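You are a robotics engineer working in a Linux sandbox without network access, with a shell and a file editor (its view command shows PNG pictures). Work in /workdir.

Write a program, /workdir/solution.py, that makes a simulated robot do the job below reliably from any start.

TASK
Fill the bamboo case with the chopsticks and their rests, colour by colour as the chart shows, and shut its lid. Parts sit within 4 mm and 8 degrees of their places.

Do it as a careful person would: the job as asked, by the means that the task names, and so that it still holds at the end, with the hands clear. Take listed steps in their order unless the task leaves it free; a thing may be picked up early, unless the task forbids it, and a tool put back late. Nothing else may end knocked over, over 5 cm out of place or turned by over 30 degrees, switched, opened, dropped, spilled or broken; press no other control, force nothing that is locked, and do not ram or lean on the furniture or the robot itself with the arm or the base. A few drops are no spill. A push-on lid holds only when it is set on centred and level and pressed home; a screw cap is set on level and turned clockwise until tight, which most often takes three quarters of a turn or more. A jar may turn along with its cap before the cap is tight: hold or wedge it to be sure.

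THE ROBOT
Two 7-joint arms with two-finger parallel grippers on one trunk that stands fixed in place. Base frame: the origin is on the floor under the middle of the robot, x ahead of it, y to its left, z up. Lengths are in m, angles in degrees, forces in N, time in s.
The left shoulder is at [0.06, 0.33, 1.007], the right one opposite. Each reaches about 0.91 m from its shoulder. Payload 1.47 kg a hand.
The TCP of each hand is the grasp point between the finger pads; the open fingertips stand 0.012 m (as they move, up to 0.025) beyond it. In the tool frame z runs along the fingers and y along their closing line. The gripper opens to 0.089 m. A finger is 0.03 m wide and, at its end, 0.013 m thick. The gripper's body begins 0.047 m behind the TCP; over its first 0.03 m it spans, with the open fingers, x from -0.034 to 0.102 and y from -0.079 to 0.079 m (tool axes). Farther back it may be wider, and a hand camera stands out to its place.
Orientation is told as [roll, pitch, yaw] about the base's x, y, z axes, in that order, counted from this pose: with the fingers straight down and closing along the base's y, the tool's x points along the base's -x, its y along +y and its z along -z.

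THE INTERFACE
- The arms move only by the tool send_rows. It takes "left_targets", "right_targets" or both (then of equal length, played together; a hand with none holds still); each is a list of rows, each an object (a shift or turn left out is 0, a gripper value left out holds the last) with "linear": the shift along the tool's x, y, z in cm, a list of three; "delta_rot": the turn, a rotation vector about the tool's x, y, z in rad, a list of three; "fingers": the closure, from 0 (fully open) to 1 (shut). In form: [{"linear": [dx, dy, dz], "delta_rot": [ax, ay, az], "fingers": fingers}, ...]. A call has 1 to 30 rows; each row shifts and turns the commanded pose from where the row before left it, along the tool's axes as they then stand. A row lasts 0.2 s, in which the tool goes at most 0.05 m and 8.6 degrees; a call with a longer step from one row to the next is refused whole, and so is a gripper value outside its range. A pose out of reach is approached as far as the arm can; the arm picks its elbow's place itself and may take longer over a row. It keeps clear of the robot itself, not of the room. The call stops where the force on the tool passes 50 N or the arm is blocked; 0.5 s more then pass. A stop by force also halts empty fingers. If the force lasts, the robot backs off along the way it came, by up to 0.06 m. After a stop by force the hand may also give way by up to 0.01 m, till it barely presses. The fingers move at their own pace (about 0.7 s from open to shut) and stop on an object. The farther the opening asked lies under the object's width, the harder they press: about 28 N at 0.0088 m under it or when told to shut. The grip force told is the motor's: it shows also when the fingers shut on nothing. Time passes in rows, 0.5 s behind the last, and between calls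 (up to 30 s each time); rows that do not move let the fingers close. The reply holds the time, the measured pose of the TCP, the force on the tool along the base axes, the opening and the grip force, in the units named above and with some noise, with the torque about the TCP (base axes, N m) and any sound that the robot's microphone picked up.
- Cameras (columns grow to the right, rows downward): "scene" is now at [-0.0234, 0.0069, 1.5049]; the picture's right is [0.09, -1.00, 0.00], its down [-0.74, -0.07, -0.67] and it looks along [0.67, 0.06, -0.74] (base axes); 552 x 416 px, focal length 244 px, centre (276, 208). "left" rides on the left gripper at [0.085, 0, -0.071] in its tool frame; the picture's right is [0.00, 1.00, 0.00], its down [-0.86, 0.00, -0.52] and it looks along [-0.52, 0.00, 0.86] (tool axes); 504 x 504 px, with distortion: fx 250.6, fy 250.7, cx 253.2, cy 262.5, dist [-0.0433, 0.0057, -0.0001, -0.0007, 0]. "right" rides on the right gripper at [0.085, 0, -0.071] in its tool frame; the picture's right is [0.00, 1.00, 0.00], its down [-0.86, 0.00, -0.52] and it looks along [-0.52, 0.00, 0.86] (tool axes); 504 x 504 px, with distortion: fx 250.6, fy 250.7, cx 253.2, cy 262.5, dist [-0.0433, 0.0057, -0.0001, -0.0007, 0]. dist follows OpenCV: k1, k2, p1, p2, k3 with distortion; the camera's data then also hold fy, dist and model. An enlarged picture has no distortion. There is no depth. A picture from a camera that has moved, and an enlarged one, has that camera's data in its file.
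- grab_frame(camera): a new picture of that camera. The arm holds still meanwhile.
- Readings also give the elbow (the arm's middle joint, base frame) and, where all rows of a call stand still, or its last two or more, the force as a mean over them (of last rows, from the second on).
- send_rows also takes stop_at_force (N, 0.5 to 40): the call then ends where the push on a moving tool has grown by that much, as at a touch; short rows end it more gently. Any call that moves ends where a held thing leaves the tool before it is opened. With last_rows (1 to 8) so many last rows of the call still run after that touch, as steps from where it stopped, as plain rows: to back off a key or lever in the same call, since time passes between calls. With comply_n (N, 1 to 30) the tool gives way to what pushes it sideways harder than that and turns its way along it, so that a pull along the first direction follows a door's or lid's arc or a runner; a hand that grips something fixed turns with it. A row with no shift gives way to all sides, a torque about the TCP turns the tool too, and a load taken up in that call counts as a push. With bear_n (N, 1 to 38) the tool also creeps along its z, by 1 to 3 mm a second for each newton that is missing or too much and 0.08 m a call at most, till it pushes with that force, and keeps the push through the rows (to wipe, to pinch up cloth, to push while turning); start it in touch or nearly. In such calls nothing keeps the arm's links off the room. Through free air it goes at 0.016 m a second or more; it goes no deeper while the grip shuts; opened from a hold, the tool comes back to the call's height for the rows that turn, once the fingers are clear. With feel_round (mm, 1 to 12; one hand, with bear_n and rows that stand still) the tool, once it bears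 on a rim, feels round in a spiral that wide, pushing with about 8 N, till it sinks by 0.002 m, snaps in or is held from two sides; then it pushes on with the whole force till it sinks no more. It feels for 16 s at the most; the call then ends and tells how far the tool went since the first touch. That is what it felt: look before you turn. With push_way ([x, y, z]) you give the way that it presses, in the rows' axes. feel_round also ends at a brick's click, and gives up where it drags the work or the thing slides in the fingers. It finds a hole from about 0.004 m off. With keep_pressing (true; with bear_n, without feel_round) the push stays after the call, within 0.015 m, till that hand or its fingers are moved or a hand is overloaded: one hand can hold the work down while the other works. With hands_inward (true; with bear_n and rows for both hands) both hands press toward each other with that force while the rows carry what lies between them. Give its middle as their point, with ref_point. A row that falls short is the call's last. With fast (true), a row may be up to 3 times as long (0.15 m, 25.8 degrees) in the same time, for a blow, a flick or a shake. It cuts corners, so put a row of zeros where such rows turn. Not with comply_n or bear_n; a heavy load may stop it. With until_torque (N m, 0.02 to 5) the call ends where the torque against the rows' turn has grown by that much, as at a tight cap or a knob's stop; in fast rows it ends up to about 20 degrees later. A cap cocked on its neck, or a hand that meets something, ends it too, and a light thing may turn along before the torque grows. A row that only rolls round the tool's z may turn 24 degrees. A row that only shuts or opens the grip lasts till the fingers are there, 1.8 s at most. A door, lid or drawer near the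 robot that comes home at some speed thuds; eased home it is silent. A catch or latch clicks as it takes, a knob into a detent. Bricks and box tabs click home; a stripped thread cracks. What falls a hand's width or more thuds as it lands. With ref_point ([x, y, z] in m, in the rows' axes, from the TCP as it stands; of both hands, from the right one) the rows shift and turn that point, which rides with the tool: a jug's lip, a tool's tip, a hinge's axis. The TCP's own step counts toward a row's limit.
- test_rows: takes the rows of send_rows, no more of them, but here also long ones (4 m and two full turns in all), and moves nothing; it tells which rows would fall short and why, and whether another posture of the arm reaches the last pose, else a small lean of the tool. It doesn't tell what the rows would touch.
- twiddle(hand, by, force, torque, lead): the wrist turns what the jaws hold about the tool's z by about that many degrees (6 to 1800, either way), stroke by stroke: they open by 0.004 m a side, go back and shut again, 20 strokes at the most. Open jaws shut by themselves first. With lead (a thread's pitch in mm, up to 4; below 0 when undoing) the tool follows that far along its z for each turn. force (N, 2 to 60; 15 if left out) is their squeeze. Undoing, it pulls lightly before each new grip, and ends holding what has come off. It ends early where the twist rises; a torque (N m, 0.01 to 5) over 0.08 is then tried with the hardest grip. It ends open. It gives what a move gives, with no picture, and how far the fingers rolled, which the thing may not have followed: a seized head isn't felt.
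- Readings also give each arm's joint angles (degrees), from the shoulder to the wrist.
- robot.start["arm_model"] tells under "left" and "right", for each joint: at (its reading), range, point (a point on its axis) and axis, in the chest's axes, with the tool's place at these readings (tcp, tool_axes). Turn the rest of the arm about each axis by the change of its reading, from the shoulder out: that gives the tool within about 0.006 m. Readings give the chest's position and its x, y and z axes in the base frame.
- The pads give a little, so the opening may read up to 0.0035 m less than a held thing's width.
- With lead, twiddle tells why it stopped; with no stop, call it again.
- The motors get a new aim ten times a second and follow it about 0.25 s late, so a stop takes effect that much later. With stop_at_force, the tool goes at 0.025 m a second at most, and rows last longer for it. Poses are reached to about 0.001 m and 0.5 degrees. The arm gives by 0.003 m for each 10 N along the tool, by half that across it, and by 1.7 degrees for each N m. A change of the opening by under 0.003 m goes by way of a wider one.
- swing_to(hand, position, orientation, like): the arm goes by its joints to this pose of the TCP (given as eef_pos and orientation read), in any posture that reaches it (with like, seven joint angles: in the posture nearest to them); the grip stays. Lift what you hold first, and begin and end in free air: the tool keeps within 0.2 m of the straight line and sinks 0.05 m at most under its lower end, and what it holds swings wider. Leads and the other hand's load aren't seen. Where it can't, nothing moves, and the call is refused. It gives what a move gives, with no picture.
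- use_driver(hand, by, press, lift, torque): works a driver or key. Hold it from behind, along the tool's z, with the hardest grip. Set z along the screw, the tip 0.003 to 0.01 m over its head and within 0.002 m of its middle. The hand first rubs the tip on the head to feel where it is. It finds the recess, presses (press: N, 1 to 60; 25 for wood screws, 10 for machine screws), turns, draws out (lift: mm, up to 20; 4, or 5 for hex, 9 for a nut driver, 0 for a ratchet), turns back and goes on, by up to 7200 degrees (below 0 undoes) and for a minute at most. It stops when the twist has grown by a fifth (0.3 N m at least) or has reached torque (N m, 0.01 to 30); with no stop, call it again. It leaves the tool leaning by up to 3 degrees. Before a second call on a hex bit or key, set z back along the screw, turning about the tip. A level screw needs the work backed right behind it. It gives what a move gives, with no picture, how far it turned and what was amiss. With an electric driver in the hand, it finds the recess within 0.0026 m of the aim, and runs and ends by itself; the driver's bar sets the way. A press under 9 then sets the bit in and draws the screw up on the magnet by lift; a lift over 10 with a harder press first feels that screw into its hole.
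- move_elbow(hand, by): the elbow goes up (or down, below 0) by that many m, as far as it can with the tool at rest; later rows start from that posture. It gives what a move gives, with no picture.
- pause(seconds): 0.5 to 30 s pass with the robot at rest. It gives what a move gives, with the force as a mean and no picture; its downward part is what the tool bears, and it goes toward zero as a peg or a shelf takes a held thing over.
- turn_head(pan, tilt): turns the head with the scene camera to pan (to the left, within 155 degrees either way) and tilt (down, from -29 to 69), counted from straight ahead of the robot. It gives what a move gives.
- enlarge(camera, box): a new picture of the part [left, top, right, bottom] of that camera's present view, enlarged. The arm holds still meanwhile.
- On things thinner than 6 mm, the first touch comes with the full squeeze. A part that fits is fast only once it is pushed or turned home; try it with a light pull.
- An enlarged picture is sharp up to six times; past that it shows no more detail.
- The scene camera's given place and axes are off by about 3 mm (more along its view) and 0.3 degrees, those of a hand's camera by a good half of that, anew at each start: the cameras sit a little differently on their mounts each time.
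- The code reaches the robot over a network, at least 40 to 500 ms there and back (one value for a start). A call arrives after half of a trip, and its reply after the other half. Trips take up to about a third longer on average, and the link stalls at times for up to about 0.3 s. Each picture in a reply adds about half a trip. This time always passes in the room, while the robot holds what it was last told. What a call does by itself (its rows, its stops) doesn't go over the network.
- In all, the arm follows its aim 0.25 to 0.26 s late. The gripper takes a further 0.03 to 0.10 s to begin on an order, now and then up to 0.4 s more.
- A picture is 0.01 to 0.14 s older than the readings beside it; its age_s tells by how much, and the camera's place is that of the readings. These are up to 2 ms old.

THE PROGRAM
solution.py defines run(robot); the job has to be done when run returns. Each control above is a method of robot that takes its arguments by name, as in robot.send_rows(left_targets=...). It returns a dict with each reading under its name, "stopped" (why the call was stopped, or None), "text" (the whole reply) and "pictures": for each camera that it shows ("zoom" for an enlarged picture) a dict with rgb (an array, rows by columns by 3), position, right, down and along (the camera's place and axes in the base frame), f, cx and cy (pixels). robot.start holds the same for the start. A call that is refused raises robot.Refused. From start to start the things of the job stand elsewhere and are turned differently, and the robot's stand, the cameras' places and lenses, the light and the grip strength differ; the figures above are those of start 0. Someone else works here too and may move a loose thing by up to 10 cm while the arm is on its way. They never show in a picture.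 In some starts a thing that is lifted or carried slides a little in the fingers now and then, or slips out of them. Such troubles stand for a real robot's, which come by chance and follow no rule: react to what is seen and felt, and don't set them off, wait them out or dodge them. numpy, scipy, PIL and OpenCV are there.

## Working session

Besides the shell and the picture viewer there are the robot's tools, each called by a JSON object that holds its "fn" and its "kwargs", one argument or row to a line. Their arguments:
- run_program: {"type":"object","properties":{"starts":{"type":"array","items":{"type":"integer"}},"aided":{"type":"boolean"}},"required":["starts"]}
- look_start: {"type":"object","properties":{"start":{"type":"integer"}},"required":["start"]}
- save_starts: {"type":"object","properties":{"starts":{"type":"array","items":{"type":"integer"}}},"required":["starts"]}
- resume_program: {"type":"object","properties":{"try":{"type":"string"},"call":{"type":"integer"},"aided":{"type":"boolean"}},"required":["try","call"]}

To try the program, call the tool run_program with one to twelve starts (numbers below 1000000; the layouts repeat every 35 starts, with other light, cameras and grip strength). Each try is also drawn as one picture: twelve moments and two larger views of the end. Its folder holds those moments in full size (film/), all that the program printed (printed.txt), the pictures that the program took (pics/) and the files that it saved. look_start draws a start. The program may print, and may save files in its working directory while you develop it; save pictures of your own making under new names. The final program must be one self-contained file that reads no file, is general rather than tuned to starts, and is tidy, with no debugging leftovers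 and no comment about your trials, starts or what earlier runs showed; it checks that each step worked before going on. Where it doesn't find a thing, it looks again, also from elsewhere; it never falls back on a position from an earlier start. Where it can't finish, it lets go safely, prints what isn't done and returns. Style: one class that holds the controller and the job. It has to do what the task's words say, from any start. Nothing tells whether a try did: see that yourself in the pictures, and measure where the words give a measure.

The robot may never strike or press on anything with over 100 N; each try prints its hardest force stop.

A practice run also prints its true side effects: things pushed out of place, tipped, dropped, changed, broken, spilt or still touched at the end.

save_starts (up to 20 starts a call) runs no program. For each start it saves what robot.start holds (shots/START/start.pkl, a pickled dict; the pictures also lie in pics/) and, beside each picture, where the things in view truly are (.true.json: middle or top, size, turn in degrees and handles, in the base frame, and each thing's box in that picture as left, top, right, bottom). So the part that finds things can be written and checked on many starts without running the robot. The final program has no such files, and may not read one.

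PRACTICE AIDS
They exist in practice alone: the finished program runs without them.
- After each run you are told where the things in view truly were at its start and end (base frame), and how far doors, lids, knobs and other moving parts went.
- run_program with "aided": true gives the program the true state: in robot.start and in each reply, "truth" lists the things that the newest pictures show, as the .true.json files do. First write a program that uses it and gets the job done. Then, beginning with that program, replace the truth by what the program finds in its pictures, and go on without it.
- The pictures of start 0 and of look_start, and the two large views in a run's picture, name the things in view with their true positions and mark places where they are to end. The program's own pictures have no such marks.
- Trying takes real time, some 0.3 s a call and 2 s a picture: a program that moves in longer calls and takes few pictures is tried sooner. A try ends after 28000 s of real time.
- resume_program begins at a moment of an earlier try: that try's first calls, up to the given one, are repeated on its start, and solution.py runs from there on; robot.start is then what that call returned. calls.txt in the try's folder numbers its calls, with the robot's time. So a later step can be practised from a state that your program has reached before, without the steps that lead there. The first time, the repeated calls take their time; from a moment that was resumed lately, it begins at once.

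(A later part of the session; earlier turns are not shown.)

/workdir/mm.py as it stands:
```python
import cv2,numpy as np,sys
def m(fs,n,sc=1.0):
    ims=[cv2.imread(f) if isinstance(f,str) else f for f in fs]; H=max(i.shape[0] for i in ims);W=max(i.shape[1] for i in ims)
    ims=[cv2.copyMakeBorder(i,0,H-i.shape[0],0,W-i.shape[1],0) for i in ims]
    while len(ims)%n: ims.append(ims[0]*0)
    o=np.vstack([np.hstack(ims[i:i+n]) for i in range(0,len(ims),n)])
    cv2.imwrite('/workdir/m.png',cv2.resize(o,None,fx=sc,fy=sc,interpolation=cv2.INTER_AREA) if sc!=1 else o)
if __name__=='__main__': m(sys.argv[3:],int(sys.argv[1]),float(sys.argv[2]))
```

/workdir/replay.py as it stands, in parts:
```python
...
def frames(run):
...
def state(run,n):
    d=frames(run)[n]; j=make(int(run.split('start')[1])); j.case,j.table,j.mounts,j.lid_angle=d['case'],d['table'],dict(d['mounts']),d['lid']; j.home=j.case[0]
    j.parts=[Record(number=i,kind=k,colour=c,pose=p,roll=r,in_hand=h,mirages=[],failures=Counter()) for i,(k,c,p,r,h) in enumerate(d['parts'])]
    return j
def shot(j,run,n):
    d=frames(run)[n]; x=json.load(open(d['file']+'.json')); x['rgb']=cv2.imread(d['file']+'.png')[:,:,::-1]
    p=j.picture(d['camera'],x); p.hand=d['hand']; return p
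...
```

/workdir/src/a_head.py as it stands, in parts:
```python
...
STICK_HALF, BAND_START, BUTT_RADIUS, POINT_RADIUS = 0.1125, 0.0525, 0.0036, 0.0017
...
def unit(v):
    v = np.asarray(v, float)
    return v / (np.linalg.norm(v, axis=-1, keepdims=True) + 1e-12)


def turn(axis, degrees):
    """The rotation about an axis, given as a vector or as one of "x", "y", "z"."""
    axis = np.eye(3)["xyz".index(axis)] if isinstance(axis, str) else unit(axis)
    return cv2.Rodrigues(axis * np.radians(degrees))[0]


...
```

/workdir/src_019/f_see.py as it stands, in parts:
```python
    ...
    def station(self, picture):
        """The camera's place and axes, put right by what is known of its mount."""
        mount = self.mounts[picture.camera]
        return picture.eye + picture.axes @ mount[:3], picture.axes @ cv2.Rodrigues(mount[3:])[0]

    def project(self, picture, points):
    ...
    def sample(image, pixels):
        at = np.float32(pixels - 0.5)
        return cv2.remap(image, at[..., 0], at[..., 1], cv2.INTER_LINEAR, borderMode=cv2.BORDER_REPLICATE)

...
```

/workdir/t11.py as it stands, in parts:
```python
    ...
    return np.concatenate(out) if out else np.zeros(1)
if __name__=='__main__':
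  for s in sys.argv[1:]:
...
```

View /workdir/m.png

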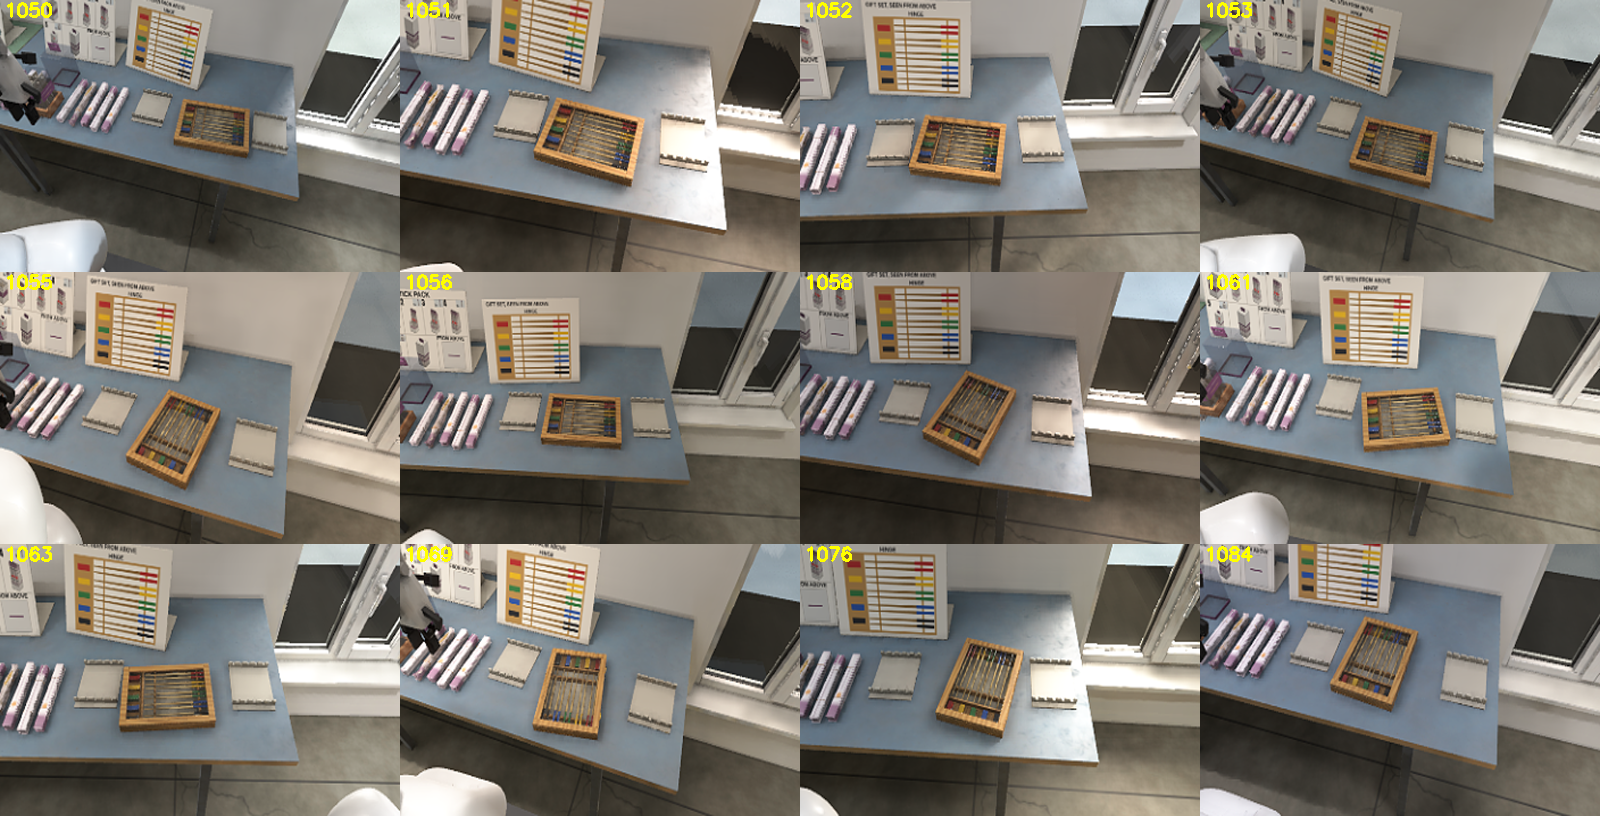

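```bash
cd /workdir; grep -v '^      ' runs/021_start1053/log.txt | awk '/^yellow chopstick 0.030/{f=1} /^yellow rest/{f=0} f' | grep -v -E 'case|swung|parked' | cut -c1-190 | head -90
```

```text
yellow chopstick 0.030 left cost 3.7 (180, 0.0) pitch 0 rolls 0 14 direct clock 422.7 1066 droop 0.023
    examine yellow chopstick 0.80 0.80 0 [ 2.7  0.2 -0.8] [-0.   0.5 -0.1] TRUE-est [18.9 -0.8  1. ] yaw -0.2 tilt 0 z [0.754, 0.761]
    creep [ 0.3 -0.3 -1.5] [-0.3, 0.2, 0.4] False
    gripped 0.0057 of 0.0060 [-0.6, -1.0, -0.1]
    lifted 0.0057 [-0.1, -0.1, -1.0]
    creep [ 1.2 -1.4  1.7] [0.0, 0.3, 0.5] False
    lowered [0.9 0.1 0.5] [0.4, -0.7, 3.0] False
    examine yellow chopstick 0.80 0.77 0 [0.1 0.5 4.7] [ 0.  -3.8 -0.1] TRUE-est [ 1.1 15.  -4.4] yaw -0.5 tilt 0 z [0.754, 0.761]
yellow chopstick 0.030 right cost 4.1 (0, 0.025) pitch 0 rolls 20 28 direct clock 471.3 1131 droop 0.001
    examine yellow chopstick 0.83 0.87 0 [-10.2  -0.2   0.2] [-0.  -0.3 -0.1] TRUE-est [11.2 15.3 -4.7] yaw -0.4 tilt 0 z [0.754, 0.761]
yellow chopstick 0.030 left cost 4.6 (180, 0.045) pitch -10 rolls 10 28 direct clock 497.0 1162 droop 0.015
    examine yellow chopstick 0.75 0.77 0 [12.1  0.2 -0.1] [0.  0.2 0. ] TRUE-est [-0.8 15.1 -4.6] yaw -0.5 tilt 0 z [0.754, 0.761]
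yellow chopstick 0.030 right cost 4.5 (0, 0.0) pitch 0 rolls 27 28 direct clock 523.0 1196 droop 0.002
    examine yellow chopstick 0.83 0.78 0 [-4.7 -0.1  0. ] [-0.  -0.1 -0. ] TRUE-est [ 3.9 15.2 -4.7] yaw -0.5 tilt 0 z [0.754, 0.761]
    creep [-0.6  0.8  0.4] [-0.8, 0.2, -0.4] False
    gripped 0.0061 of 0.0060 [-0.2, 0.9, -0.1]
    lifted 0.0061 [-0.4, -0.5, -0.2]
    creep [0.7 0.7 1.1] [0.1, -0.4, 0.7] False
    lowered [0.8 0.1 4. ] [-2.6, -1.4, 5.5] False
    examine yellow chopstick 0.85 0.83 0 [-11.   -1.    5.3] [-0.  -3.9 -1.1] TRUE-est [11.9 16.7 -5.9] yaw 0.5 tilt 0 z [0.754, 0.761]
yellow chopstick 0.030 right cost 4.0 (0, 0.045) pitch 0 rolls 10 28 direct clock 574.4 1267 droop 0.003
    examine yellow chopstick 0.78 0.80 0 [ 0.   0.4 -0.6] [-0.  -0.1 -0. ] TRUE-est [11.8 16.4 -5.3] yaw 0.5 tilt 0 z [0.754, 0.761]
    creep [-0.3  0.4 -0.1] [0.1, 0.3, -0.4] False
    gripped 0.0066 of 0.0070 [0.7, -0.2, 0.1]
    lifted 0.0066 [0.7, -0.4, -0.5]
    creep [1.  0.4 1.8] [0.8, -0.5, 2.8] False
    lowered [ 0.1 -0.9  7.9] [-0.1, -0.5, 1.2] True
    examine yellow chopstick 0.80 0.80 0 [-0.   1.7  4.8] [ 0.  -4.1 -0.4] TRUE-est [ 2.5 15.3 -4.6] yaw -0.4 tilt 0 z [0.754, 0.761]
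yellow chopstick 0.030 left cost 4.9 (180, 0.025) pitch -10 rolls 20 28 direct clock 627.5 1343 droop 0.011
    examine yellow chopstick 0.77 0.77 0 [ 6.3  0.1 -0.3] [ 0.  -0.3 -0. ] TRUE-est [-3.8 15.2 -4.3] yaw -0.3 tilt 0 z [0.754, 0.761]
yellow chopstick 0.030 right cost 5.2 (180, 0.045) pitch -10 rolls 10 14 direct clock 652.9 1376 droop 0.002
    examine yellow chopstick 0.80 0.77 0 [4.9 0.2 0.5] [-0.   0.2  0. ] TRUE-est [-8.6 15.  -4.9] yaw -0.4 tilt 0 z [0.754, 0.761]
    creep [-0.3 -0.7 -0.8] [0.1, 0.0, -0.2] False
    gripped 0.0066 of 0.0070 [0.0, -0.1, 1.3]
    lifted 0.0066 [0.5, 0.1, 0.0]
    creep [ 0.8 -1.   0.9] [0.8, 0.3, 1.4] False
    lowered [ 0.3 -0.6  2.9] [-1.5, -1.1, 5.9] False
    examine yellow chopstick 0.78 0.73 0 [5.3 1.5 5.1] [-0.  -4.2 -0. ] TRUE-est [-3.4 14.8 -4.5] yaw -0.7 tilt 0 z [0.754, 0.761]
yellow chopstick 0.030 right cost 5.3 (180, 0.025) pitch 0 rolls 20 21 direct clock 705.7 1444 droop 0.002
    examine yellow chopstick 0.80 0.77 0 [-2.8  0.1  0.1] [ 0.  -0.1 -0. ] TRUE-est [-0.6 14.6 -4.6] yaw -0.6 tilt 0 z [0.754, 0.761]
    creep [-0.1 -0.3  0.4] [-0.4, -0.2, 0.2] False
    gripped 0.0067 of 0.0066 [0.2, 0.1, 0.8]
    lifted 0.0067 [0.0, -0.8, -0.7]
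    creep [0.8 0.8 1.3] [0.6, -0.2, 1.8] False
    lowered [ 1.5 -0.6  3.8] [0.0, 0.7, 1.7] True
    examine yellow chopstick 0.77 0.77 0 [-1.   1.3  4.7] [ 0.  -4.3 -0.5] TRUE-est [ 1.5 15.1 -4.5] yaw -0.4 tilt 0 z [0.754, 0.761]
yellow chopstick 0.030 left cost 5.4 (0, 0.045) pitch -10 rolls 10 14 direct clock 759.0 1507 droop 0.017
    examine yellow chopstick 0.80 0.80 0 [ 0.  -0.6  2.1] [ 0.   0.2 -0. ] TRUE-est [ 1.5 15.8 -6.6] yaw -0.3 tilt 0 z [0.754, 0.761]
    creep [ 0.4 -0.1  0.2] [0.4, 0.2, 0.5] False
    gripped 0.0070 of 0.0070 [0.3, -0.1, 0.4]
    lifted 0.007 [0.2, -0.5, 0.5]
    creep [-0.4  0.2  1.1] [-0.1, 0.0, 1.2] False
    lowered [-0.5  0.4  3.8] [-1.2, 2.2, 6.2] False
    examine yellow chopstick 0.85 0.90 0 [0.7 0.3 5. ] [ 0.  -4.   0.6] TRUE-est [ 1.8 14.8 -4.8] yaw -1.2 tilt 0 z [0.754, 0.761]
yellow chopstick 0.030 right cost 5.6 (0, 0.025) pitch 0 rolls 20 28 direct clock 810.5 1565 droop -0.000
    examine yellow chopstick 0.83 0.87 0 [0.4 0.2 1.1] [-0.  -0.3 -0.1] TRUE-est [ 1.3 14.6 -5.9] yaw -1.1 tilt 0 z [0.754, 0.761]
    creep [-0.6  0.5  0.1] [-0.4, -0.3, -0.3] False
    gripped 0.0063 of 0.0066 [0.4, 0.1, 1.5]
    lifted 0.0063 [0.4, 0.3, -0.3]
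    creep [ 0.5  0.7 -0. ] [1.4, 0.4, 2.3] False
    lowered [ 2.5 -1.4  6.4] [-1.6, -0.2, 0.9] True
    examine yellow chopstick 0.83 0.80 0 [-8.8  2.3  5.2] [ 0.  -4.  -0.4] TRUE-est [ 8.4 15.6 -5.4] yaw -0.4 tilt 0 z [0.754, 0.761]
yellow chopstick 0.030 right cost 5.6 (180, 0.0) pitch -10 rolls 20 14 direct clock 863.5 1621 droop 0.001
    examine yellow chopstick 0.75 0.73 0 [-0.6  0.6 -1.1] [-0.  -0.   0.1] TRUE-est [ 9.  15.  -4.4] yaw -0.4 tilt 0 z [0.754, 0.761]
    creep [-0.5  0.3 -0.3] [-0.2, 0.0, -0.3] False
    gripped 0.0060 of 0.0060 [1.2, 0.4, 0.6]
    lifted 0.0056 [-0.4, 0.4, 0.5]
    creep [0.1 0.2 0.6] [-0.1, 1.2, 1.8] False
    lowered [ 1.2 -0.4 -0.7] [0.5, -0.2, 1.1] False
    examine yellow chopstick 0.75 0.77 0 [4.1 1.1 4.5] [ 0.  -4.4 -0.2] TRUE-est [-3.  15.3 -4. ] yaw -0.0 tilt 0 z [0.754, 0.761]
yellow chopstick 0.030 left cost 5.9 (180, 0.045) pitch -10 rolls 10 28 direct clock 915.7 1679 droop 0.024
    examine yellow chopstick 0.77 0.77 0 [ 6.9 -0.3  1.2] [0. 0. 0.] TRUE-est [17.5 -0.4 -0.2] yaw -0.1 tilt 4 z [0.754, 0.776]
yellow chopstick 0.030 left cost 5.5 (0, 0.025) pitch -10 rolls 10 14 direct clock 1414.0 2239 droop 0.001
    examine yellow chopstick 0.80 0.80 0 [-0.   1.3 -0.2] [-0.   0.3  1. ] TRUE-est [17.5 -0.1  0.1] yaw -0.1 tilt 4 z [0.754, 0.776]
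    creep [ 0.9 -0.   0.7] [-0.2, 0.3, 0.1] False
    gripped 0.0064 of 0.0066 [0.2, -0.5, 1.1]
    lifted 0.0064 [1.0, -0.3, -0.3]
    creep [1.1 0.6 0.3] [-0.2, 0.4, -0.8] False
    lowered [1.  0.  1.9] [-1.1, -1.2, 2.4] False
    examine yellow chopstick 0.83 0.87 0 [-5.3  0.6  4.3] [ 0.  -4.   0.3] TRUE-est [ 6.4 15.2 -4.4] yaw -0.8 tilt 0 z [0.754, 0.761]
yellow chopstick 0.030 left cost 7.2 (180, 0.025) pitch -10 rolls 20 21 direct clock 1468.0 2302 droop 0.005
    examine yellow chopstick 0.80 0.76 0 [-0.7  0.4  0.1] [ 0.  -0.1  0. ] TRUE-est [ 7.  14.8 -4.6] yaw -0.8 tilt 0 z [0.754, 0.761]
    creep [0.6 1.  0.6] [-0.8, 1.1, 0.0] False
    gripped 0.0066 of 0.0066 [-1.9, 0.2, 0.9]
    lifted 0.0066 [0.0, 0.1, 0.0]
    creep [0.5 0.4 0.9] [0.8, 0.8, 0.6] False
    lowered [1.3 0.1 2.2] [-0.9, -0.5, 3.4] False
    examine yellow chopstick 0.80 0.80 0 [ 5.9 -1.2  5.5] [-0.  -4.4 -0.5] TRUE-est [17.3 -0.9 -0.6] yaw -0.3 tilt 45 z [0.752, 0.777]
yellow chopstick 0.030 left cost 6.9 (0, 0.0) pitch -10 rolls 10 14 direct clock 1518.0 2361 droop 0.003
    examine yellow chopstick 0.84 0.80 0 [-0.  -0.1 -0. ] [-0.   0.3  0. ] TRUE-est [17.3 -0.8 -0.5] yaw -0.3 tilt 45 z [0.752, 0.777]
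```

```bash
cd /workdir; for s in 1055 1058 1084; do echo == $s; grep -B16 -m1 -A1 'MIRAGE' runs/021_start$s/log.txt | cut -c1-190; grep MIRAGE runs/021_start$s/log.txt | cut -c1-60 | sed 's/\([0-9]\.[0-9][0-9]\)[0-9]*/\1/g' | sort | uniq -c | sort -rn | head -5; done; grep -m3 -B2 'OUT OF' runs/021_start1084/log.txt | cut -c1-400
```

```text
== 1055
      #58
    examine blue chopstick 0.98 0.97 0 [-0.1 -1.   1.3] [-0.   0.3 -0. ] TRUE-est [ 0.2 -0.2 -0.7] yaw 0.1 tilt 0 z [0.754, 0.761]
    creep [-0.8  0.9  0.4] [-0.2, 1.5, 0.2] False
    gripped 0.0060 of 0.0060 [0.6, 0.1, 0.6]
    lifted 0.006 [-0.9, -0.3, 0.2]
      #59
    case [ 0.4  0.2 -0. ] 0.00 0.98
    creep [-0.3 -0.4  0.4] [0.3, 0.0, -0.1] False
    lowered [-0.2  0.2 -0. ] [0.2, -1.2, 0.5] False
      #60
      #61
    case [0.1 0.2 0. ] 0.03 0.95
    examine blue chopstick 0.78 0.83 0 [ 0.5 -0.2  0.8] [ 0.  -0.1 -0. ] TRUE-est [-0.3  0.3 -0.5] yaw 0.4 tilt 0 z [0.754, 0.761]
  SEATED
  CLOSER
      #62
  MIRAGE blue chopstick [0.69975367 0.44858553 0.75852962]
  SEARCH [('blue', 'chopstick')] [0.66047094 0.26570354 0.73976105]
     10   MIRAGE blue chopstick [0.69 0.44 0.75]
      6   MIRAGE blue chopstick [0.70 0.44 0.75]
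      2   MIRAGE blue chopstick [0.70 0.44  0.75]
      2   MIRAGE blue chopstick [0.70 0.44   0.75]
      2   MIRAGE blue chopstick [0.70  0.44 0.75]
== 1058
      #85
    case [ 0.1 -0.2  0. ] 0.03 0.96
    examine blue chopstick 0.91 0.87 0 [ 0.7 -0.4 -0.2] [0.  0.1 0.1] TRUE-est [-0.3 -0.1  0.1] yaw 0.2 tilt 45 z [0.753, 0.763]
    creep [0.1 1.2 0.5] [0.0, 0.0, -0.7] False
    gripped 0.0057 of 0.0060 [-0.4, 0.0, 2.8]
    lifted 0.0057 [-0.1, -1.0, -1.0]
      #86
    case [-0.3  0.  -0. ] 0.02 1.00
    creep [-0.2 -0.3 -0.9] [-0.3, 0.0, 0.2] False
    lowered [ 1.4 -0.8 -0.8] [0.4, 0.4, 1.2] False
      #87
      #88
    case [0.2 0.  0. ] 0.01 0.89
    examine blue chopstick 0.89 0.92 0 [0.  0.2 0.6] [-0.   0.2  0. ] TRUE-est [ 0.3  0.5 -0.5] yaw 0.2 tilt 45 z [0.753, 0.763]
  SEATED
  CLOSER
  MIRAGE blue chopstick [0.74982622 0.34926154 0.75785509]
  SEARCH [('blue', 'chopstick')] [0.72061947 0.15059553 0.73985509]
      4   MIRAGE blue chopstick [0.74 0.34 0.75]
      2   MIRAGE blue chopstick [0.75  0.34 0.75 ]
      2   MIRAGE blue chopstick [0.75   0.34 0.75]
      2   MIRAGE blue chopstick [0.74  0.34 0.75]
== 1084
    examine blue chopstick 1.00 1.00 0 [-0.3 -0.6 -0.4] [-0.   0.4  0.1] TRUE-est [-0.8 -0.5 -0. ] yaw -0.2 tilt 0 z [0.754, 0.761]
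    creep [-0.3 -0.2  0.5] [0.0, -0.9, 2.0] False
    gripped 0.0069 of 0.0066 [0.4, 0.5, 2.0]
    lifted 0.0069 [0.7, -0.3, 0.0]
      #73
    case [ 0.3 -0.4  0. ] 0.03 0.98
    creep [ 0.3 -0.3 -0.4] [-0.6, -0.1, 0.5] False
    lowered [0.5 0.3 1. ] [0.8, 0.8, 0.4] False
      #74
      #75
    case [-0.1  0.4  0. ] 0.02 0.94
    examine blue chopstick 0.85 0.93 0 [-1.3 -0.8  1.3] [-0.   0.1 -0.2] TRUE-est [ 0.3  0.3 -0.9] yaw 0.3 tilt 0 z [0.754, 0.761]
  SEATED
  CLOSER
      #76
      #77
  MIRAGE blue chopstick [0.69976279 0.39858594 0.75806163]
  SEARCH [('blue', 'chopstick')] [0.682559   0.22350272 0.73965122]
      8   MIRAGE blue chopstick [0.69 0.39 0.75]
      6   MIRAGE blue chopstick [0.70 0.39 0.75]
      2   MIRAGE blue chopstick [0.69 0.39 0.75 ]
      2   MIRAGE blue chopstick [0.69  0.39 0.75]
      1   MIRAGE blue chopstick [0.70   0.39 0.75 ]
red chopstick 0.084 left cost 4.2 (180, 0.045) pitch 0 rolls 10 21 direct clock 98.8 655 droop 0.074
      #12
    OUT OF REACH 3 left hand would fall short: row 2, 3 (row 2: joint 1 at its end (1 is at the shoulder); short by 0.008 m and 0.0 degrees; another posture of the arm reaches the last pose) [173.4, -63.6, -118.4, 69.3, -48.0, 68.2, -130.6] 0.058
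    elbow 0.058 -> 0.056
    OUT OF REACH 3 left hand would fall short: row 2, 3 (row 2: joint 1 at its end (1 is at the shoulder); short by 0.008 m and 0.0 degrees; another posture of the arm reaches the last pose) [174.2, -61.9, -121.1, 69.8, -45.2, 66.8, -131.5] 0.056
--
red chopstick 0.084 left cost 6.0 (180, 0.045) pitch 0 rolls 10 21 direct clock 141.4 687 droop 0.056
      #13
    OUT OF REACH 3 left hand would fall short: row 2, 3 (row 2: joint 1 at its end (1 is at the shoulder); short by 0.008 m and 0.0 degrees; another posture of the arm reaches the last pose) [174.3, -61.4, -122.1, 70.0, -44.4, 66.3, -131.3] 0.052
```

```bash
cd /workdir; grep -v '^      [g]' runs/021_start1084/log.txt | grep -v known | cut -c1-170 | sed -n 14,40p; grep -B3 -A3 'known yellow chop' runs/021_start1053/log.txt | cut -c1-170 | head -24; grep -n -A4 -m1 '^yellow chopstick 0.030' runs/021_start1053/log.txt | cut -c1-100; grep -h swung runs/021*/log.txt | wc -l; ls runs/021_start1053/pics | wc -l
```

```text
      #6
      #7
calibrated [0.94 0.97 1.   0.87 0.95 0.96 1.   0.89 0.99] [681.7 222.6 739.7] {'scene': array([ 1.3, -1. , -2.7, -3.4,  1.5, -0.1]), 'left': array([ 0.2, -0.5,  1.5,  0.6
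      #8
      #9
    swung [-11.7, -27.0, -23.0, 127.3, -10.5, 77.9, -30.0] 0.006 None
      #10
      #11
    lid 120.0 0.57
red chopstick 0.084 left cost 4.2 (180, 0.045) pitch 0 rolls 10 21 direct clock 98.8 655 droop 0.074
      #12
    OUT OF REACH 3 left hand would fall short: row 2, 3 (row 2: joint 1 at its end (1 is at the shoulder); short by 0.008 m and 0.0 degrees; another posture of the arm re
    elbow 0.058 -> 0.056
    OUT OF REACH 3 left hand would fall short: row 2, 3 (row 2: joint 1 at its end (1 is at the shoulder); short by 0.008 m and 0.0 degrees; another posture of the arm re
    examine red chopstick 1.00 1.00 0 [-0.1 -0.5 -0. ] [-0.   0.   0.1] TRUE-est [-0.7 -0.4 -0.8] yaw -0.3 tilt 0 z [0.754, 0.761]
red chopstick 0.084 left cost 6.0 (180, 0.045) pitch 0 rolls 10 21 direct clock 141.4 687 droop 0.056
      #13
    OUT OF REACH 3 left hand would fall short: row 2, 3 (row 2: joint 1 at its end (1 is at the shoulder); short by 0.008 m and 0.0 degrees; another posture of the arm re
    elbow 0.052 -> 0.046
    OUT OF REACH 3 left hand would fall short: row 2, 3 (row 2: joint 1 at its end (1 is at the shoulder); short by 0.008 m and 0.0 degrees; another posture of the arm re
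    examine red chopstick 1.00 1.00 0 [-0.2 -0.3 -0. ] [-0.  0.  0.] TRUE-est [-0.5 -0.1 -0.8] yaw -0.3 tilt 0 z [0.754, 0.761]
red chopstick 0.084 left cost 7.8 (180, 0.045) pitch 0 rolls 10 21 direct clock 157.7 711 droop 0.046
      #14
    OUT OF REACH 3 left hand would fall short: row 2, 3 (row 2: joint 1 at its end (1 is at the shoulder); short by 0.007 m and 0.0 degrees; another posture of the arm re
    elbow 0.049 -> 0.049
    OUT OF REACH 3 left hand would fall short: row 2, 3 (row 2: joint 1 at its end (1 is at the shoulder); short by 0.007 m and 0.0 degrees; another posture of the arm re
    examine red chopstick 1.00 1.00 0 [ 0.3 -0.  -0. ] [-0.  0.  0.] TRUE-est [-0.7 -0.  -0.8] yaw -0.3 tilt 0 z [0.754, 0.761]
      guess red chopstick [ 0.701 -0.134  0.754] 0.92 0 2
  known red chopstick [ 0.701 -0.134  0.754] 0 TRUE-est [1.3 1.3 3.8] yaw -0.5 tilt 0 z [0.754, 0.761]
      guess yellow chopstick [ 0.701 -0.19   0.758] 0.89 0 2
  known yellow chopstick [ 0.701 -0.19   0.758] 0 TRUE-est [1.2 1.3 0.3] yaw -0.6 tilt 0 z [0.754, 0.761]
      guess green chopstick [ 0.701 -0.162  0.758] 0.86 0 2
  known green chopstick [ 0.701 -0.162  0.758] 0 TRUE-est [0.5 1.3 0.3] yaw -0.3 tilt 0 z [0.754, 0.761]
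      guess blue chopstick [0.7   0.35  0.758] 0.69 0 0
--
      guess yellow chopstick [0.782 0.326 0.757] 0.08 0 2
      guess yellow chopstick [0.404 0.337 0.753] 0.01 0 2
      guess yellow chopstick [0.678 0.378 0.758] 0.77 0 2
  known yellow chopstick [0.678 0.378 0.758] 0 TRUE-est [21.6 -0.7  0.1] yaw -0.3 tilt 0 z [0.754, 0.761]
      guess green chopstick [0.7   0.462 0.758] 0.69 0 0
      guess green chopstick [0.87  0.465 0.758] -0.10 0 0
      guess green chopstick [0.872 0.48  0.758] 0.17 0 0
223:yellow chopstick 0.030 left cost 3.7 (180, 0.0) pitch 0 rolls 0 14 direct clock 422.7 1066 droop
224-      #40
225-      #41
226-    examine yellow chopstick 0.80 0.80 0 [ 2.7  0.2 -0.8] [-0.   0.5 -0.1] TRUE-est [18.9 -0.8  
227-    creep [ 0.3 -0.3 -1.5] [-0.3, 0.2, 0.4] False
77
388
```

```bash
cd /workdir; cat t6.py; for s in 1050 1051 1058 1061 1056; do echo == $s; grep -A12 '^lid' runs/021_start$s/log.txt | grep -v '^      ' | cut -c1-150; done
```

```text
from replay import *
run=sys.argv[1]+'_start'+sys.argv[2]; s=int(sys.argv[2]); n=11
j=state(run,n); P=[next(panos(j,run))]+[shot(j,run,k) for k in range(8,n+1)]
T=make(s).parts; rows=[]
for t in [t for t in T if (t.colour,t.kind[0])==(sys.argv[3],sys.argv[4])][int(sys.argv[5]):][:1]:
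    r=j.fit_part(t,P,t.pose,0,(0.007,)+FINE); print(t.pose[0],r.share,1000*(r.pose[0]-t.pose[0]),j.colour_at(t.kind,P,r.pose))
    ol=partial(j.part_outline,t,0)
    for p in P:
        E=j.edges(p,ol,r.pose,0.0015); good=abs(E.miss)<np.maximum(0.001*np.linalg.norm(E.gradient,axis=1),1.0)
        print(p.camera,{str(c):(int(good[E.colours==c].sum()),int((E.colours==c).sum())) for c in set(E.colours)})
    rows.append(np.hstack([overlay(j,p,ol,r.pose,size=440) for p in P if len(j.edges(p,ol,r.pose,0.0015).points)]))
cv2.imwrite('m.png',np.vstack(rows))
== 1050
lid namespace(hand='left', side=-1, facing=1, radius=0.18, slant=-40, skew=0, last_skew=30, cost=np.float64(1.7101492409779921))
  in None [0.3, 0.2, 0.6]
  arc 2 [-0.6  1.2  1.4] None [0.2, 0.6, -0.4] 0.028
  arc 7 [ 0.3  1.3 -1. ] None [0.6, 0.1, -0.9] 0.0211
  arc 2 [-0.8 -0.4 -0.6] None [0.9, -0.8, 0.2] 0.0138
  arc 7 [ 0.  -0.6  0. ] None [-1.4, 0.4, 0.2] 0.0214
  arc 3 [0.4 0.1 0.2] None [0.1, 1.7, -0.5] 0.0284
  arc 2 [-0.5 -0.6  0.1] None [0.1, 1.0, -0.5] 0.0347
  arc 6 [0.  1.4 0.5] None [0.3, 1.2, -0.1] 0.042
    SOUND ['heard: thud']
  out None [-0.4, 0.6, 0.4]
  shut? 1.00 [  0.3 106.8  27.6] [0.2 0.  0.1]
END 1355
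== 1051
lid namespace(hand='right', side=1, facing=-1, radius=0.18, slant=-25, skew=25, last_skew=-30, cost=np.float64(1.723999004450388))
  in None [-0.2, -0.1, -0.1]
  arc 6 [-0.8  0.1 -1. ] None [0.1, -0.4, 0.3] 0.0208
  arc 2 [-0.3  0.7  0.2] None [-0.8, -0.1, -0.3] 0.0142
  arc 8 [ 0.1 -0.8 -1.5] None [-0.7, -0.5, -0.6] 0.0211
  arc 4 [-0.6  0.6  0.4] None [-0.5, -1.0, -0.6] 0.0282
  arc 3 [0.  0.5 0.8] None [-0.4, -0.4, -1.3] 0.0356
  arc 6 [-0.2 -0.4  0.1] None [0.2, -0.5, -0.8] 0.0426
    SOUND ['heard: thud']
  out None [0.3, 0.7, 0.6]
  shut? 0.89 [ -0.8 107.2  27.6] [ 0.3  0.  -0.1]
END 1969
== 1058
lid namespace(hand='left', side=-1, facing=1, radius=0.18, slant=0, skew=0, last_skew=-30, cost=0.5625)
  in None [-0.1, 0.2, 0.0]
  arc 1 [1.1 0.4 0. ] None [0.9, 0.0, -0.5] 0.0145
  arc 12 [-0.1  0.4 -0.3] None [-0.7, 0.1, 0.0] 0.0209
  arc 6 [-0.1  0.  -0.1] None [0.5, -0.9, -0.9] 0.0281
  arc 3 [-0.5  0.1 -0.1] None [-0.7, -0.7, -0.3] 0.0351
  arc 7 [ 0.5 -0.7 -0.9] None [-1.6, 1.5, -0.1] 0.0424
  out stopped in row 10 (left hand): the force on the tool changed by as much as was asked; the commanded pose now lies on the row's line, as far alon
    SOUND ['heard: thud']
    swung [-1.6, -29.0, -30.8, 126.7, -14.6, 79.2, -26.1] 0.014 None
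  shut? 0.92 [  1.6 107.2  27.6] [0.7 0.  0.3]
END 3213
== 1061
lid namespace(hand='left', side=-1, facing=1, radius=0.18, slant=0, skew=0, last_skew=-30, cost=0.5625)
  in None [-0.6, -0.3, 0.0]
  arc 1 [-1.  -1.   0.6] None [0.6, -0.4, -0.4] 0.0144
  arc 12 [ 0.4  3.3 -0.5] None [-0.7, 0.9, -0.4] 0.0215
  arc 6 [-0.7 -1.3 -1.1] None [-0.8, -0.1, -0.3] 0.0276
  arc 3 [1.2 0.  1.2] None [-2.1, 1.1, -0.7] 0.0349
  arc 7 [-1.3  1.1 -0.5] None [0.5, 2.1, -1.6] 0.0422
  out stopped in row 6 (left hand): the force on the tool changed by as much as was asked; the commanded pose now lies on the row's line, as far along
    SOUND ['heard: thud']
  shut? 0.94 [  0.3 107.5  27.6] [ 0.3 -0.  -0. ]
END 1361
== 1056
lid namespace(hand='right', side=1, facing=-1, radius=0.18, slant=-40, skew=0, last_skew=30, cost=np.float64(2.007541230518104))
  in None [0.6, -0.1, 0.1]
  arc 2 [1.5 0.6 0.4] None [0.3, -0.4, -0.5] 0.0282
  arc 7 [-1.  -1.6 -0.4] None [0.1, 0.2, 0.0] 0.0206
  arc 2 [ 1.2 -0.2 -0.7] None [0.6, 1.0, 0.2] 0.0144
  arc 7 [-0.   0.1  0.5] None [-0.2, -0.2, 0.1] 0.0204
  arc 3 [-0.7 -1.8  0.3] None [-1.2, -1.3, -0.7] 0.0276
  arc 2 [ 0.2  0.7 -0.1] None [-0.5, -0.8, -0.9] 0.0352
  arc 6 [ 0.1  2.  -0.6] None [1.1, -0.2, 1.0] 0.0421
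  out None [-0.7, -0.4, 0.1]
  shut? 0.93 [ -0.8 106.9  27.6] [-0.8 -0.  -0.2]
END 1381
```

```bash
cd /workdir; cat > t12.py <<'E'
from replay import *
def strip(j,p,pose,half=0.16,w=0.014,px=0.00025):
    c,R=pose; eye=j.station(p)[0]; x=R[:,0]; tw=unit((eye-c)-((eye-c)@x)*x); ac=np.cross(x,tw)
    P=c+np.arange(-half,half,px)[None,:,None]*x+np.arange(-w,w,px)[:,None,None]*ac
    return j.project(p,P)
if __name__=='__main__':
  run='021_start'+sys.argv[1]; rows=[]
  for n in map(int,sys.argv[3:]):
    j=state(run,n); 
    if not frames(run)[n]['file']: continue
    p=shot(j,run,n); h=p.hand[0][0]
    ts=[t for t in frames(run)[n]['things'] if t['name']==sys.argv[2]+' chopstick']
    t=min(ts,key=lambda t:np.linalg.norm((np.array(t['centre'])-h)[:2])); pose=np.array(t['centre']),turn('z',t['yaw'])
    u=strip(j,p,pose); im=j.sample(p.rgb,u)[:,:,::-1].astype(np.uint8).copy(); lk=(j.sample(p.like[sys.argv[2]],u)*400).clip(0,255).astype(np.uint8)
    for x in (-STICK_HALF,BAND_START,STICK_HALF): k=int((x+0.16)/0.00025); im[:14,k:k+2]=(255,0,255)
    cv2.putText(im,str(n),(4,16),0,0.6,(0,0,255),2); rows+= [im,np.dstack([lk]*3)[28:-28]]
  cv2.imwrite('m.png',np.vstack(rows))
E
python t12.py 1053 yellow 8 9 40 41 43 44
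```

```text
(no output)
```

View /workdir/m.png

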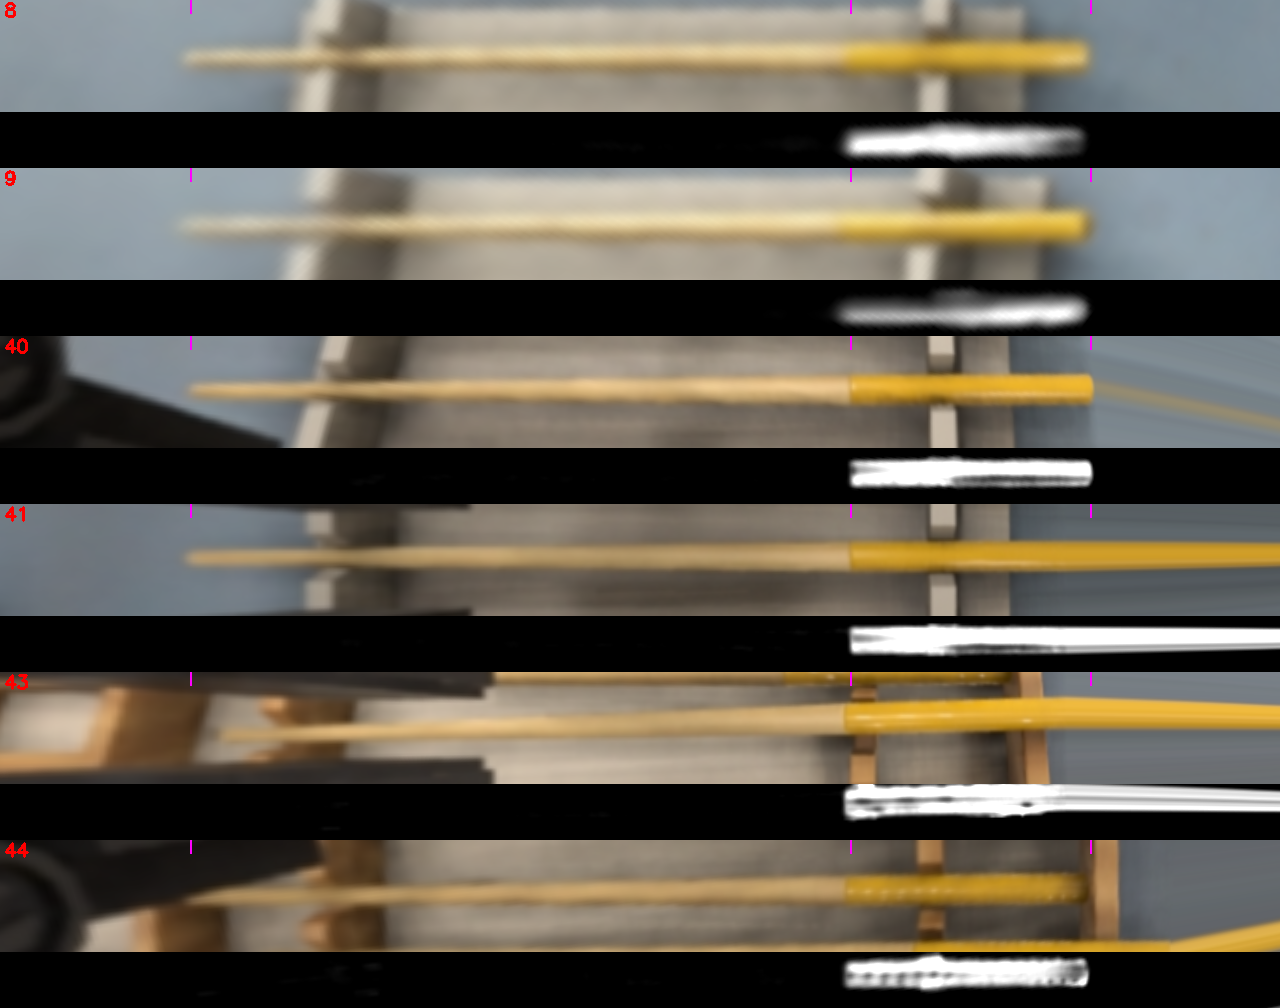

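```bash
cd /workdir; f(){ grep -v '^      ' runs/021_start$1/log.txt | awk "/^$2/{f=1} /^$3/{f=0} f" | grep -v -E '  case|swung|parked' | cut -c1-175 | head -${4:-30}; echo; }; echo 1069; f 1069 'red rest' 'yellow chop'; f 1069 'yellow rest' 'green chop'; echo 1076; f 1076 'red rest' 'yellow chop'; f 1076 'blue rest' 'black chop'
```

```text
1069
red rest 0.076 left cost 4.5 ends pitch 0 rolls 0 0 STOPOVER clock 246.1 679 droop -0.002
    examine red rest 1.00 1.00 0 [ 0.   0.4 -0.4] [-0.  -0.   0.2] TRUE-est [ 0.3 -1.1 -0.3] yaw -1.3 tilt 0 z [0.74, 0.757]
    creep [ 0.5 -0.9 -0.1] [0.5, -0.4, 0.3] False
    gripped 0.0442 of 0.0440 [0.5, -0.4, 0.7]
    lifted 0.0442 [0.8, -0.9, -0.1]
    creep [-0.6  0.1  0.2] [0.2, -0.1, -0.3] False
    examine red rest 0.99 1.00 0 [-0.5  1.5 -1. ] [-0.   0.  -0.1] TRUE-est [ 0.  -1.9  0.4] yaw 0.1 tilt 0 z [0.745, 0.762]
red rest 0.076 left cost 5.4 (180, 0.0) pitch -30 rolls 0 0 STOPOVER clock 293.8 809 droop 0.005
    examine red rest 0.97 1.00 0 [ 0.7 -1.2  0.4] [ 0.  -0.   0.2] TRUE-est [-0.6 -0.8  0.1] yaw -0.1 tilt 0 z [0.745, 0.762]
    creep [0.1 0.2 0.5] [1.0, 0.3, 0.5] False
    gripped 0.0162 of 0.0160 [-0.5, -0.5, -0.4]
    lifted 0.0161 [0.9, -0.5, 0.3]
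    creep [ 0.2  0.3 -0.2] [0.5, 0.1, 0.8] False
    examine red rest 1.00 1.00 0 [1.3 0.3 0.3] [ 0.  -0.   1.8] TRUE-est [-0.9 -0.3 -0.9] yaw -0.8 tilt 0 z [0.745, 0.762]
red rest 0.076 left cost 18.0 (180, 0.015) pitch 10 rolls 0 -8 direct clock 343.2 874 droop 0.007
    examine red rest 1.00 1.00 0 [-1.1  0.3 -0.1] [ 0.  -0.  -0.2] TRUE-est [ 0.3 -0.6 -0.8] yaw -0.7 tilt 0 z [0.745, 0.762]
    creep [ 0.1  0.7 -0.2] [0.8, -1.1, 0.2] False
    gripped 0.0161 of 0.0160 [0.2, 0.2, -0.7]
    lifted 0.0161 [0.7, 0.1, -0.1]
    creep [ 0.4 -0.3  0.2] [0.9, -0.3, 1.3] False
    examine red rest 0.94 1.00 0 [-0.3  0.4  0.4] [ 0.  -0.   0.9] TRUE-est [-0.2 -1.6 -1.1] yaw 0.5 tilt 0 z [0.745, 0.762]
  SEATED

yellow rest 0.038 left cost 0.0 (0, 0.0) pitch 0 rolls 0 0 direct clock 459.1 1043 droop 0.001
    examine yellow rest 0.99 0.97 0 [-0.2 -1.1 -0.5] [-0.   0.  -0.1] TRUE-est [-1.2 -0.3  0.7] yaw 0.1 tilt 0 z [0.74, 0.757]
    creep [-0.1 -0.2  0. ] [0.2, 0.0, 0.7] False
    gripped 0.0002 of 0.0160 [0.2, -0.3, 0.1]
yellow rest 0.038 left cost 0.0 (180, 0.0) pitch 0 rolls 0 0 direct clock 475.8 1059 droop 0.004
    examine yellow rest 0.00 0.00 0 [0. 0. 0.] [0. 0. 0.] TRUE-est [-70.9  34.3   0.7] yaw 3.1 tilt 0 z [0.74, 0.757]
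yellow rest 0.038 left cost 2.0 (0, 0.0) pitch -10 rolls 0 0 direct clock 487.1 1074 droop -0.001
    examine yellow rest 1.00 1.00 0 [-0.9 -1.  -1.2] [-0.   0.  -0.3] TRUE-est [-0.7  0.1  1.1] yaw 0.3 tilt 0 z [0.74, 0.757]
    creep [ 0.3 -0.3  0.7] [0.2, -0.4, -0.2] False
    gripped 0.0160 of 0.0160 [0.8, 0.3, 0.6]
    lifted 0.016 [0.2, -0.4, -0.1]
    creep [-0.  -0.2  1. ] [0.6, -1.5, -0.1] False
    examine yellow rest 1.00 1.00 0 [-0.4 -0.6 -0.5] [0.  0.  0.2] TRUE-est [-0.4  0.2 -0.1] yaw 0.2 tilt 0 z [0.745, 0.762]
  SEATED

1076
red rest 0.076 right cost 6.8 (180, 0.0) pitch 0 rolls 0 -8 direct clock 374.4 1130 droop 0.008
    examine red rest 0.76 0.76 90 [-0.5 -1.8 -1.6] [-0.  -0.  -1.4] TRUE-est [-0.1  0.8  0.8] yaw 0.7 tilt 0 z [0.74, 0.757]
red rest 0.076 left cost 9.0 ends pitch 0 rolls 0 0 STOPOVER clock 392.0 1146 droop 0.021
    examine red rest 1.00 1.00 0 [0.5 2.3 0.9] [ 0.  -0.   1.3] TRUE-est [-0.7 -1.6 -0.1] yaw -0.6 tilt 0 z [0.74, 0.757]
red rest 0.076 left cost 6.8 (0, 0.0) pitch 0 rolls 0 -8 direct clock 407.3 1167 droop 0.003
    examine red rest 0.93 0.91 0 [-0.9 -0.8  1.3] [ 0.   0.  -0.2] TRUE-est [ 0.2 -0.7 -1.4] yaw -0.4 tilt 0 z [0.74, 0.757]
    creep [ 0.5 -1.   0.3] [-0.1, 0.4, 0.6] False
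    gripped 0.0161 of 0.0160 [-0.1, 0.2, -0.1]
    lifted 0.0161 [-0.3, -0.5, 0.6]
    creep [ 0.5 -0.   0.2] [0.0, -0.1, 0.5] True
    examine red rest 0.96 0.91 0 [ 0.3 -0.7  0.5] [0. 0. 0.] TRUE-est [ 0.3 -0.5 -1.4] yaw -0.0 tilt 0 z [0.745, 0.762]
  SEATED

blue rest -0.038 left cost 7.2 ends pitch 0 rolls 0 0 STOPOVER clock 829.0 1665 droop 0.025
    examine blue rest 0.99 0.97 0 [-0.  -0.7 -0.2] [ 0. -0. -0.] TRUE-est [ 0.2 -0.2  0.3] yaw -0.1 tilt 0 z [0.74, 0.757]
    creep [ 0.1 -0.2 -0.7] [-0.2, 0.7, -0.1] False
    gripped 0.0441 of 0.0440 [-0.4, -0.4, -0.2]
    lifted 0.0441 [0.3, -0.9, -0.3]
    creep [ 0.8  0.1 -0.4] [0.7, 0.7, -1.0] False
    examine blue rest 0.97 1.00 0 [-1.9 -0.9 -1.3] [ 0.  -0.  -0.1] TRUE-est [ 1.6  0.4 -0.1] yaw 0.1 tilt 0 z [0.74, 0.757]
blue rest -0.038 left cost 0.2 (0, 0.0) pitch 0 rolls 0 0 direct clock 868.8 1702 droop 0.078
    examine blue rest 0.50 0.00 0 [ 1.6  0.8 -0.4] [-0.   0.   0.5] TRUE-est [ 35.6 -52.7   0.4] yaw 1.6 tilt 0 z [0.74, 0.757]
  SEARCH [('blue', 'rest')] [ 0.5125 -0.1385  0.821 ]
  known blue rest [ 0.549 -0.192  0.748] 0 TRUE-est [ 1.3 -0.  -0.4] yaw -0.3 tilt 0 z [0.74, 0.757]
blue rest -0.038 right cost 0.0 (180, 0.0) pitch 0 rolls 0 0 direct clock 904.6 1737 droop 0.002
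    examine blue rest 0.99 1.00 0 [-1.6  0.1 -0.5] [ 0.  -0.  -0.1] TRUE-est [ 2.9 -0.1  0.1] yaw -0.1 tilt 0 z [0.74, 0.757]
    creep [ 1.   0.4 -0.4] [-0.5, -0.7, -0.3] False
    gripped 0.0162 of 0.0160 [-0.1, -0.7, 0.0]
    lifted 0.0162 [-0.6, 0.4, -0.1]
    creep [-0.4  0.2 -0.7] [1.1, -0.7, -0.3] False
    examine blue rest 0.97 0.94 0 [1.6 0.1 0.3] [-0.  -0.  -0.2] TRUE-est [ 0.4  0.1 -1.3] yaw -0.7 tilt 0 z [0.745, 0.762]
  SEATED
```

```bash
cd /workdir; f(){ grep -v '^      ' runs/021_start$1/log.txt | awk "/^$2/{f=1} /^$3/{f=0} f" | grep -v -E 'swung|parked' | cut -c1-175 | head -${4:-30}; echo; }; echo 1051; f 1051 'yellow chopstick 0.046' 'yellow chopstick 0.030' 10; f 1051 'green rest' 'blue chop' 8; echo 1052; grep -B8 -A3 REGAIN runs/021_start1052/log.txt | cut -c1-150; echo 1058; f 1058 'yellow chopstick 0.030' 'yellow rest' 10; for s in 1058 1076; do echo $s; grep -A8 inspect runs/021_start$s/log.txt | grep -v '^      ' | awk '!/inspect/ || $4<0.7' | cut -c1-170 | head -12; done
```

```text
1051
yellow chopstick 0.046 right cost 0.9 (0, 0.025) pitch 0 rolls 0 14 direct clock 472.5 1207 droop 0.016
    examine yellow chopstick 1.00 1.00 0 [-0.9  0.   2.4] [-0.   0.7 -0.4] TRUE-est [ 1.2  0.3 -0.5] yaw 0.2 tilt 0 z [0.754, 0.761]
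    creep [-0.5  0.8 -0.2] [-0.9, 0.3, -0.4] False
    gripped 0.0071 of 0.0066 [0.6, -1.5, 0.3]
    lifted 0.0071 [-0.5, -0.2, 0.0]
    case [0.2 0.8 0. ] 0.01 1.00
    creep [0.7 0.  0.6] [-0.9, 0.5, 0.7] False
    lowered [1.9 0.4 9.1] [-0.6, 0.3, 0.5] True
    case [-0.2  0.  -0. ] 0.06 1.00
    examine yellow chopstick 0.98 1.00 0 [0.3 0.5 4.8] [ 0.  -3.9  0.2] TRUE-est [ 0.9 -1.1  0.4] yaw -0.3 tilt 4 z [0.752, 0.774]

green rest 0.000 left cost 2.1 (0, 0.0) pitch 20 rolls 0 0 direct clock 740.9 1521 droop 0.005
    examine green rest 0.90 0.97 0 [ 1.2  0.1 -0.5] [0.  0.  2.9] TRUE-est [-1.8 -0.6  0.6] yaw -2.7 tilt 0 z [0.74, 0.757]
    creep [-1.7 -0.2 -0.1] [0.0, 0.0, -0.5] False
    gripped 0.0160 of 0.0160 [1.0, -0.2, 1.2]
    lifted 0.016 [0.8, -0.3, 0.4]
    case [ 0.9 -0.9  0. ] 0.08 0.82
    creep [-1.2 -0.2 -0.5] [0.8, -0.6, -0.3] False
    case [-0.2 -0.1 -0. ] 0.11 0.82

1052
    creep [0.1 0.6 7.5] [0.4, 0.6, 0.0] True
    creep [-0.3 -1.5  6.1] [-0.4, 0.0, -0.8] True
    creep [0.  0.8 2.6] [0.6, -0.3, 1.3] True
    creep [-0.2 -1.4  7.6] [-1.7, -3.2, 0.5] True
    creep [0.6 0.8 6.4] [-0.1, -0.6, 0.0] True
      #55
      #56
    case [-0.9  0.6  0. ] 0.06 0.52
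    REGAIN CASE
    case [-2.   0.1  0. ] 0.21 0.93
    lid 120.0 0.87
      #57
1058
yellow chopstick 0.030 left cost 5.9 (180, -0.025) pitch 0 rolls -27 28 direct clock 491.1 1225 droop -0.000
    examine yellow chopstick 0.96 1.00 0 [-0.2 -0.5 -0. ] [ 0.   0.1 -0. ] TRUE-est [0.5 0.2 0.2] yaw 0.1 tilt 0 z [0.754, 0.761]
    creep [ 0.2  0.5 -0.6] [-0.1, 0.0, 0.3] False
    gripped 0.0056 of 0.0054 [-0.3, 0.5, 1.0]
    lifted 0.0056 [0.6, 0.0, -0.1]
    case [-0.2  0.  -0. ] 0.02 0.88
    creep [ 0.5 -0.5 -0.1] [-0.1, -0.6, 0.5] False
    lowered [ 1.8 -0.1  2.2] [0.2, 0.0, 2.9] False
    case [ 0.6 -0.1 -0. ] 0.01 1.00
    examine yellow chopstick 0.85 0.87 0 [ 0.3 -1.5  4.9] [ 0.  -3.3 -1.3] TRUE-est [0.6 0.2 0.2] yaw 0.1 tilt 90 z [0.752, 0.774]

1058
  SEARCH [('blue', 'chopstick')] [0.7205634  0.15024108 0.73985509]
--
lid namespace(hand='left', side=-1, facing=1, radius=0.18, slant=0, skew=0, last_skew=-30, cost=0.5625)
  in None [-0.1, 0.2, 0.0]
  arc 1 [1.1 0.4 0. ] None [0.9, 0.0, -0.5] 0.0145
  arc 12 [-0.1  0.4 -0.3] None [-0.7, 0.1, 0.0] 0.0209
  arc 6 [-0.1  0.  -0.1] None [0.5, -0.9, -0.9] 0.0281
  arc 3 [-0.5  0.1 -0.1] None [-0.7, -0.7, -0.3] 0.0351
  arc 7 [ 0.5 -0.7 -0.9] None [-1.6, 1.5, -0.1] 0.0424
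  out stopped in row 10 (left hand): the force on the tool changed by as much as was asked; the commanded pose now lies on the row's line, as far along as the tool got [-
1076
lid namespace(hand='left', side=-1, facing=1, radius=0.18, slant=0, skew=25, last_skew=-30, cost=np.float64(0.856796541873371))
  in None [-0.1, 0.0, 0.3]
  arc 1 [-0. -0. -1.] None [0.3, 0.6, 0.5] 0.0145
  arc 12 [-0.2 -0.7 -0.2] None [-0.5, 0.0, -0.5] 0.0204
  arc 6 [1.1 0.7 0. ] None [0.3, 0.0, -0.1] 0.0276
  arc 3 [-0.4  0.9 -0.7] None [-1.3, 0.7, -0.1] 0.0353
  arc 7 [-0.   0.5  0.1] None [-1.1, 0.0, -0.8] 0.0424
    SOUND ['heard: thud']
```

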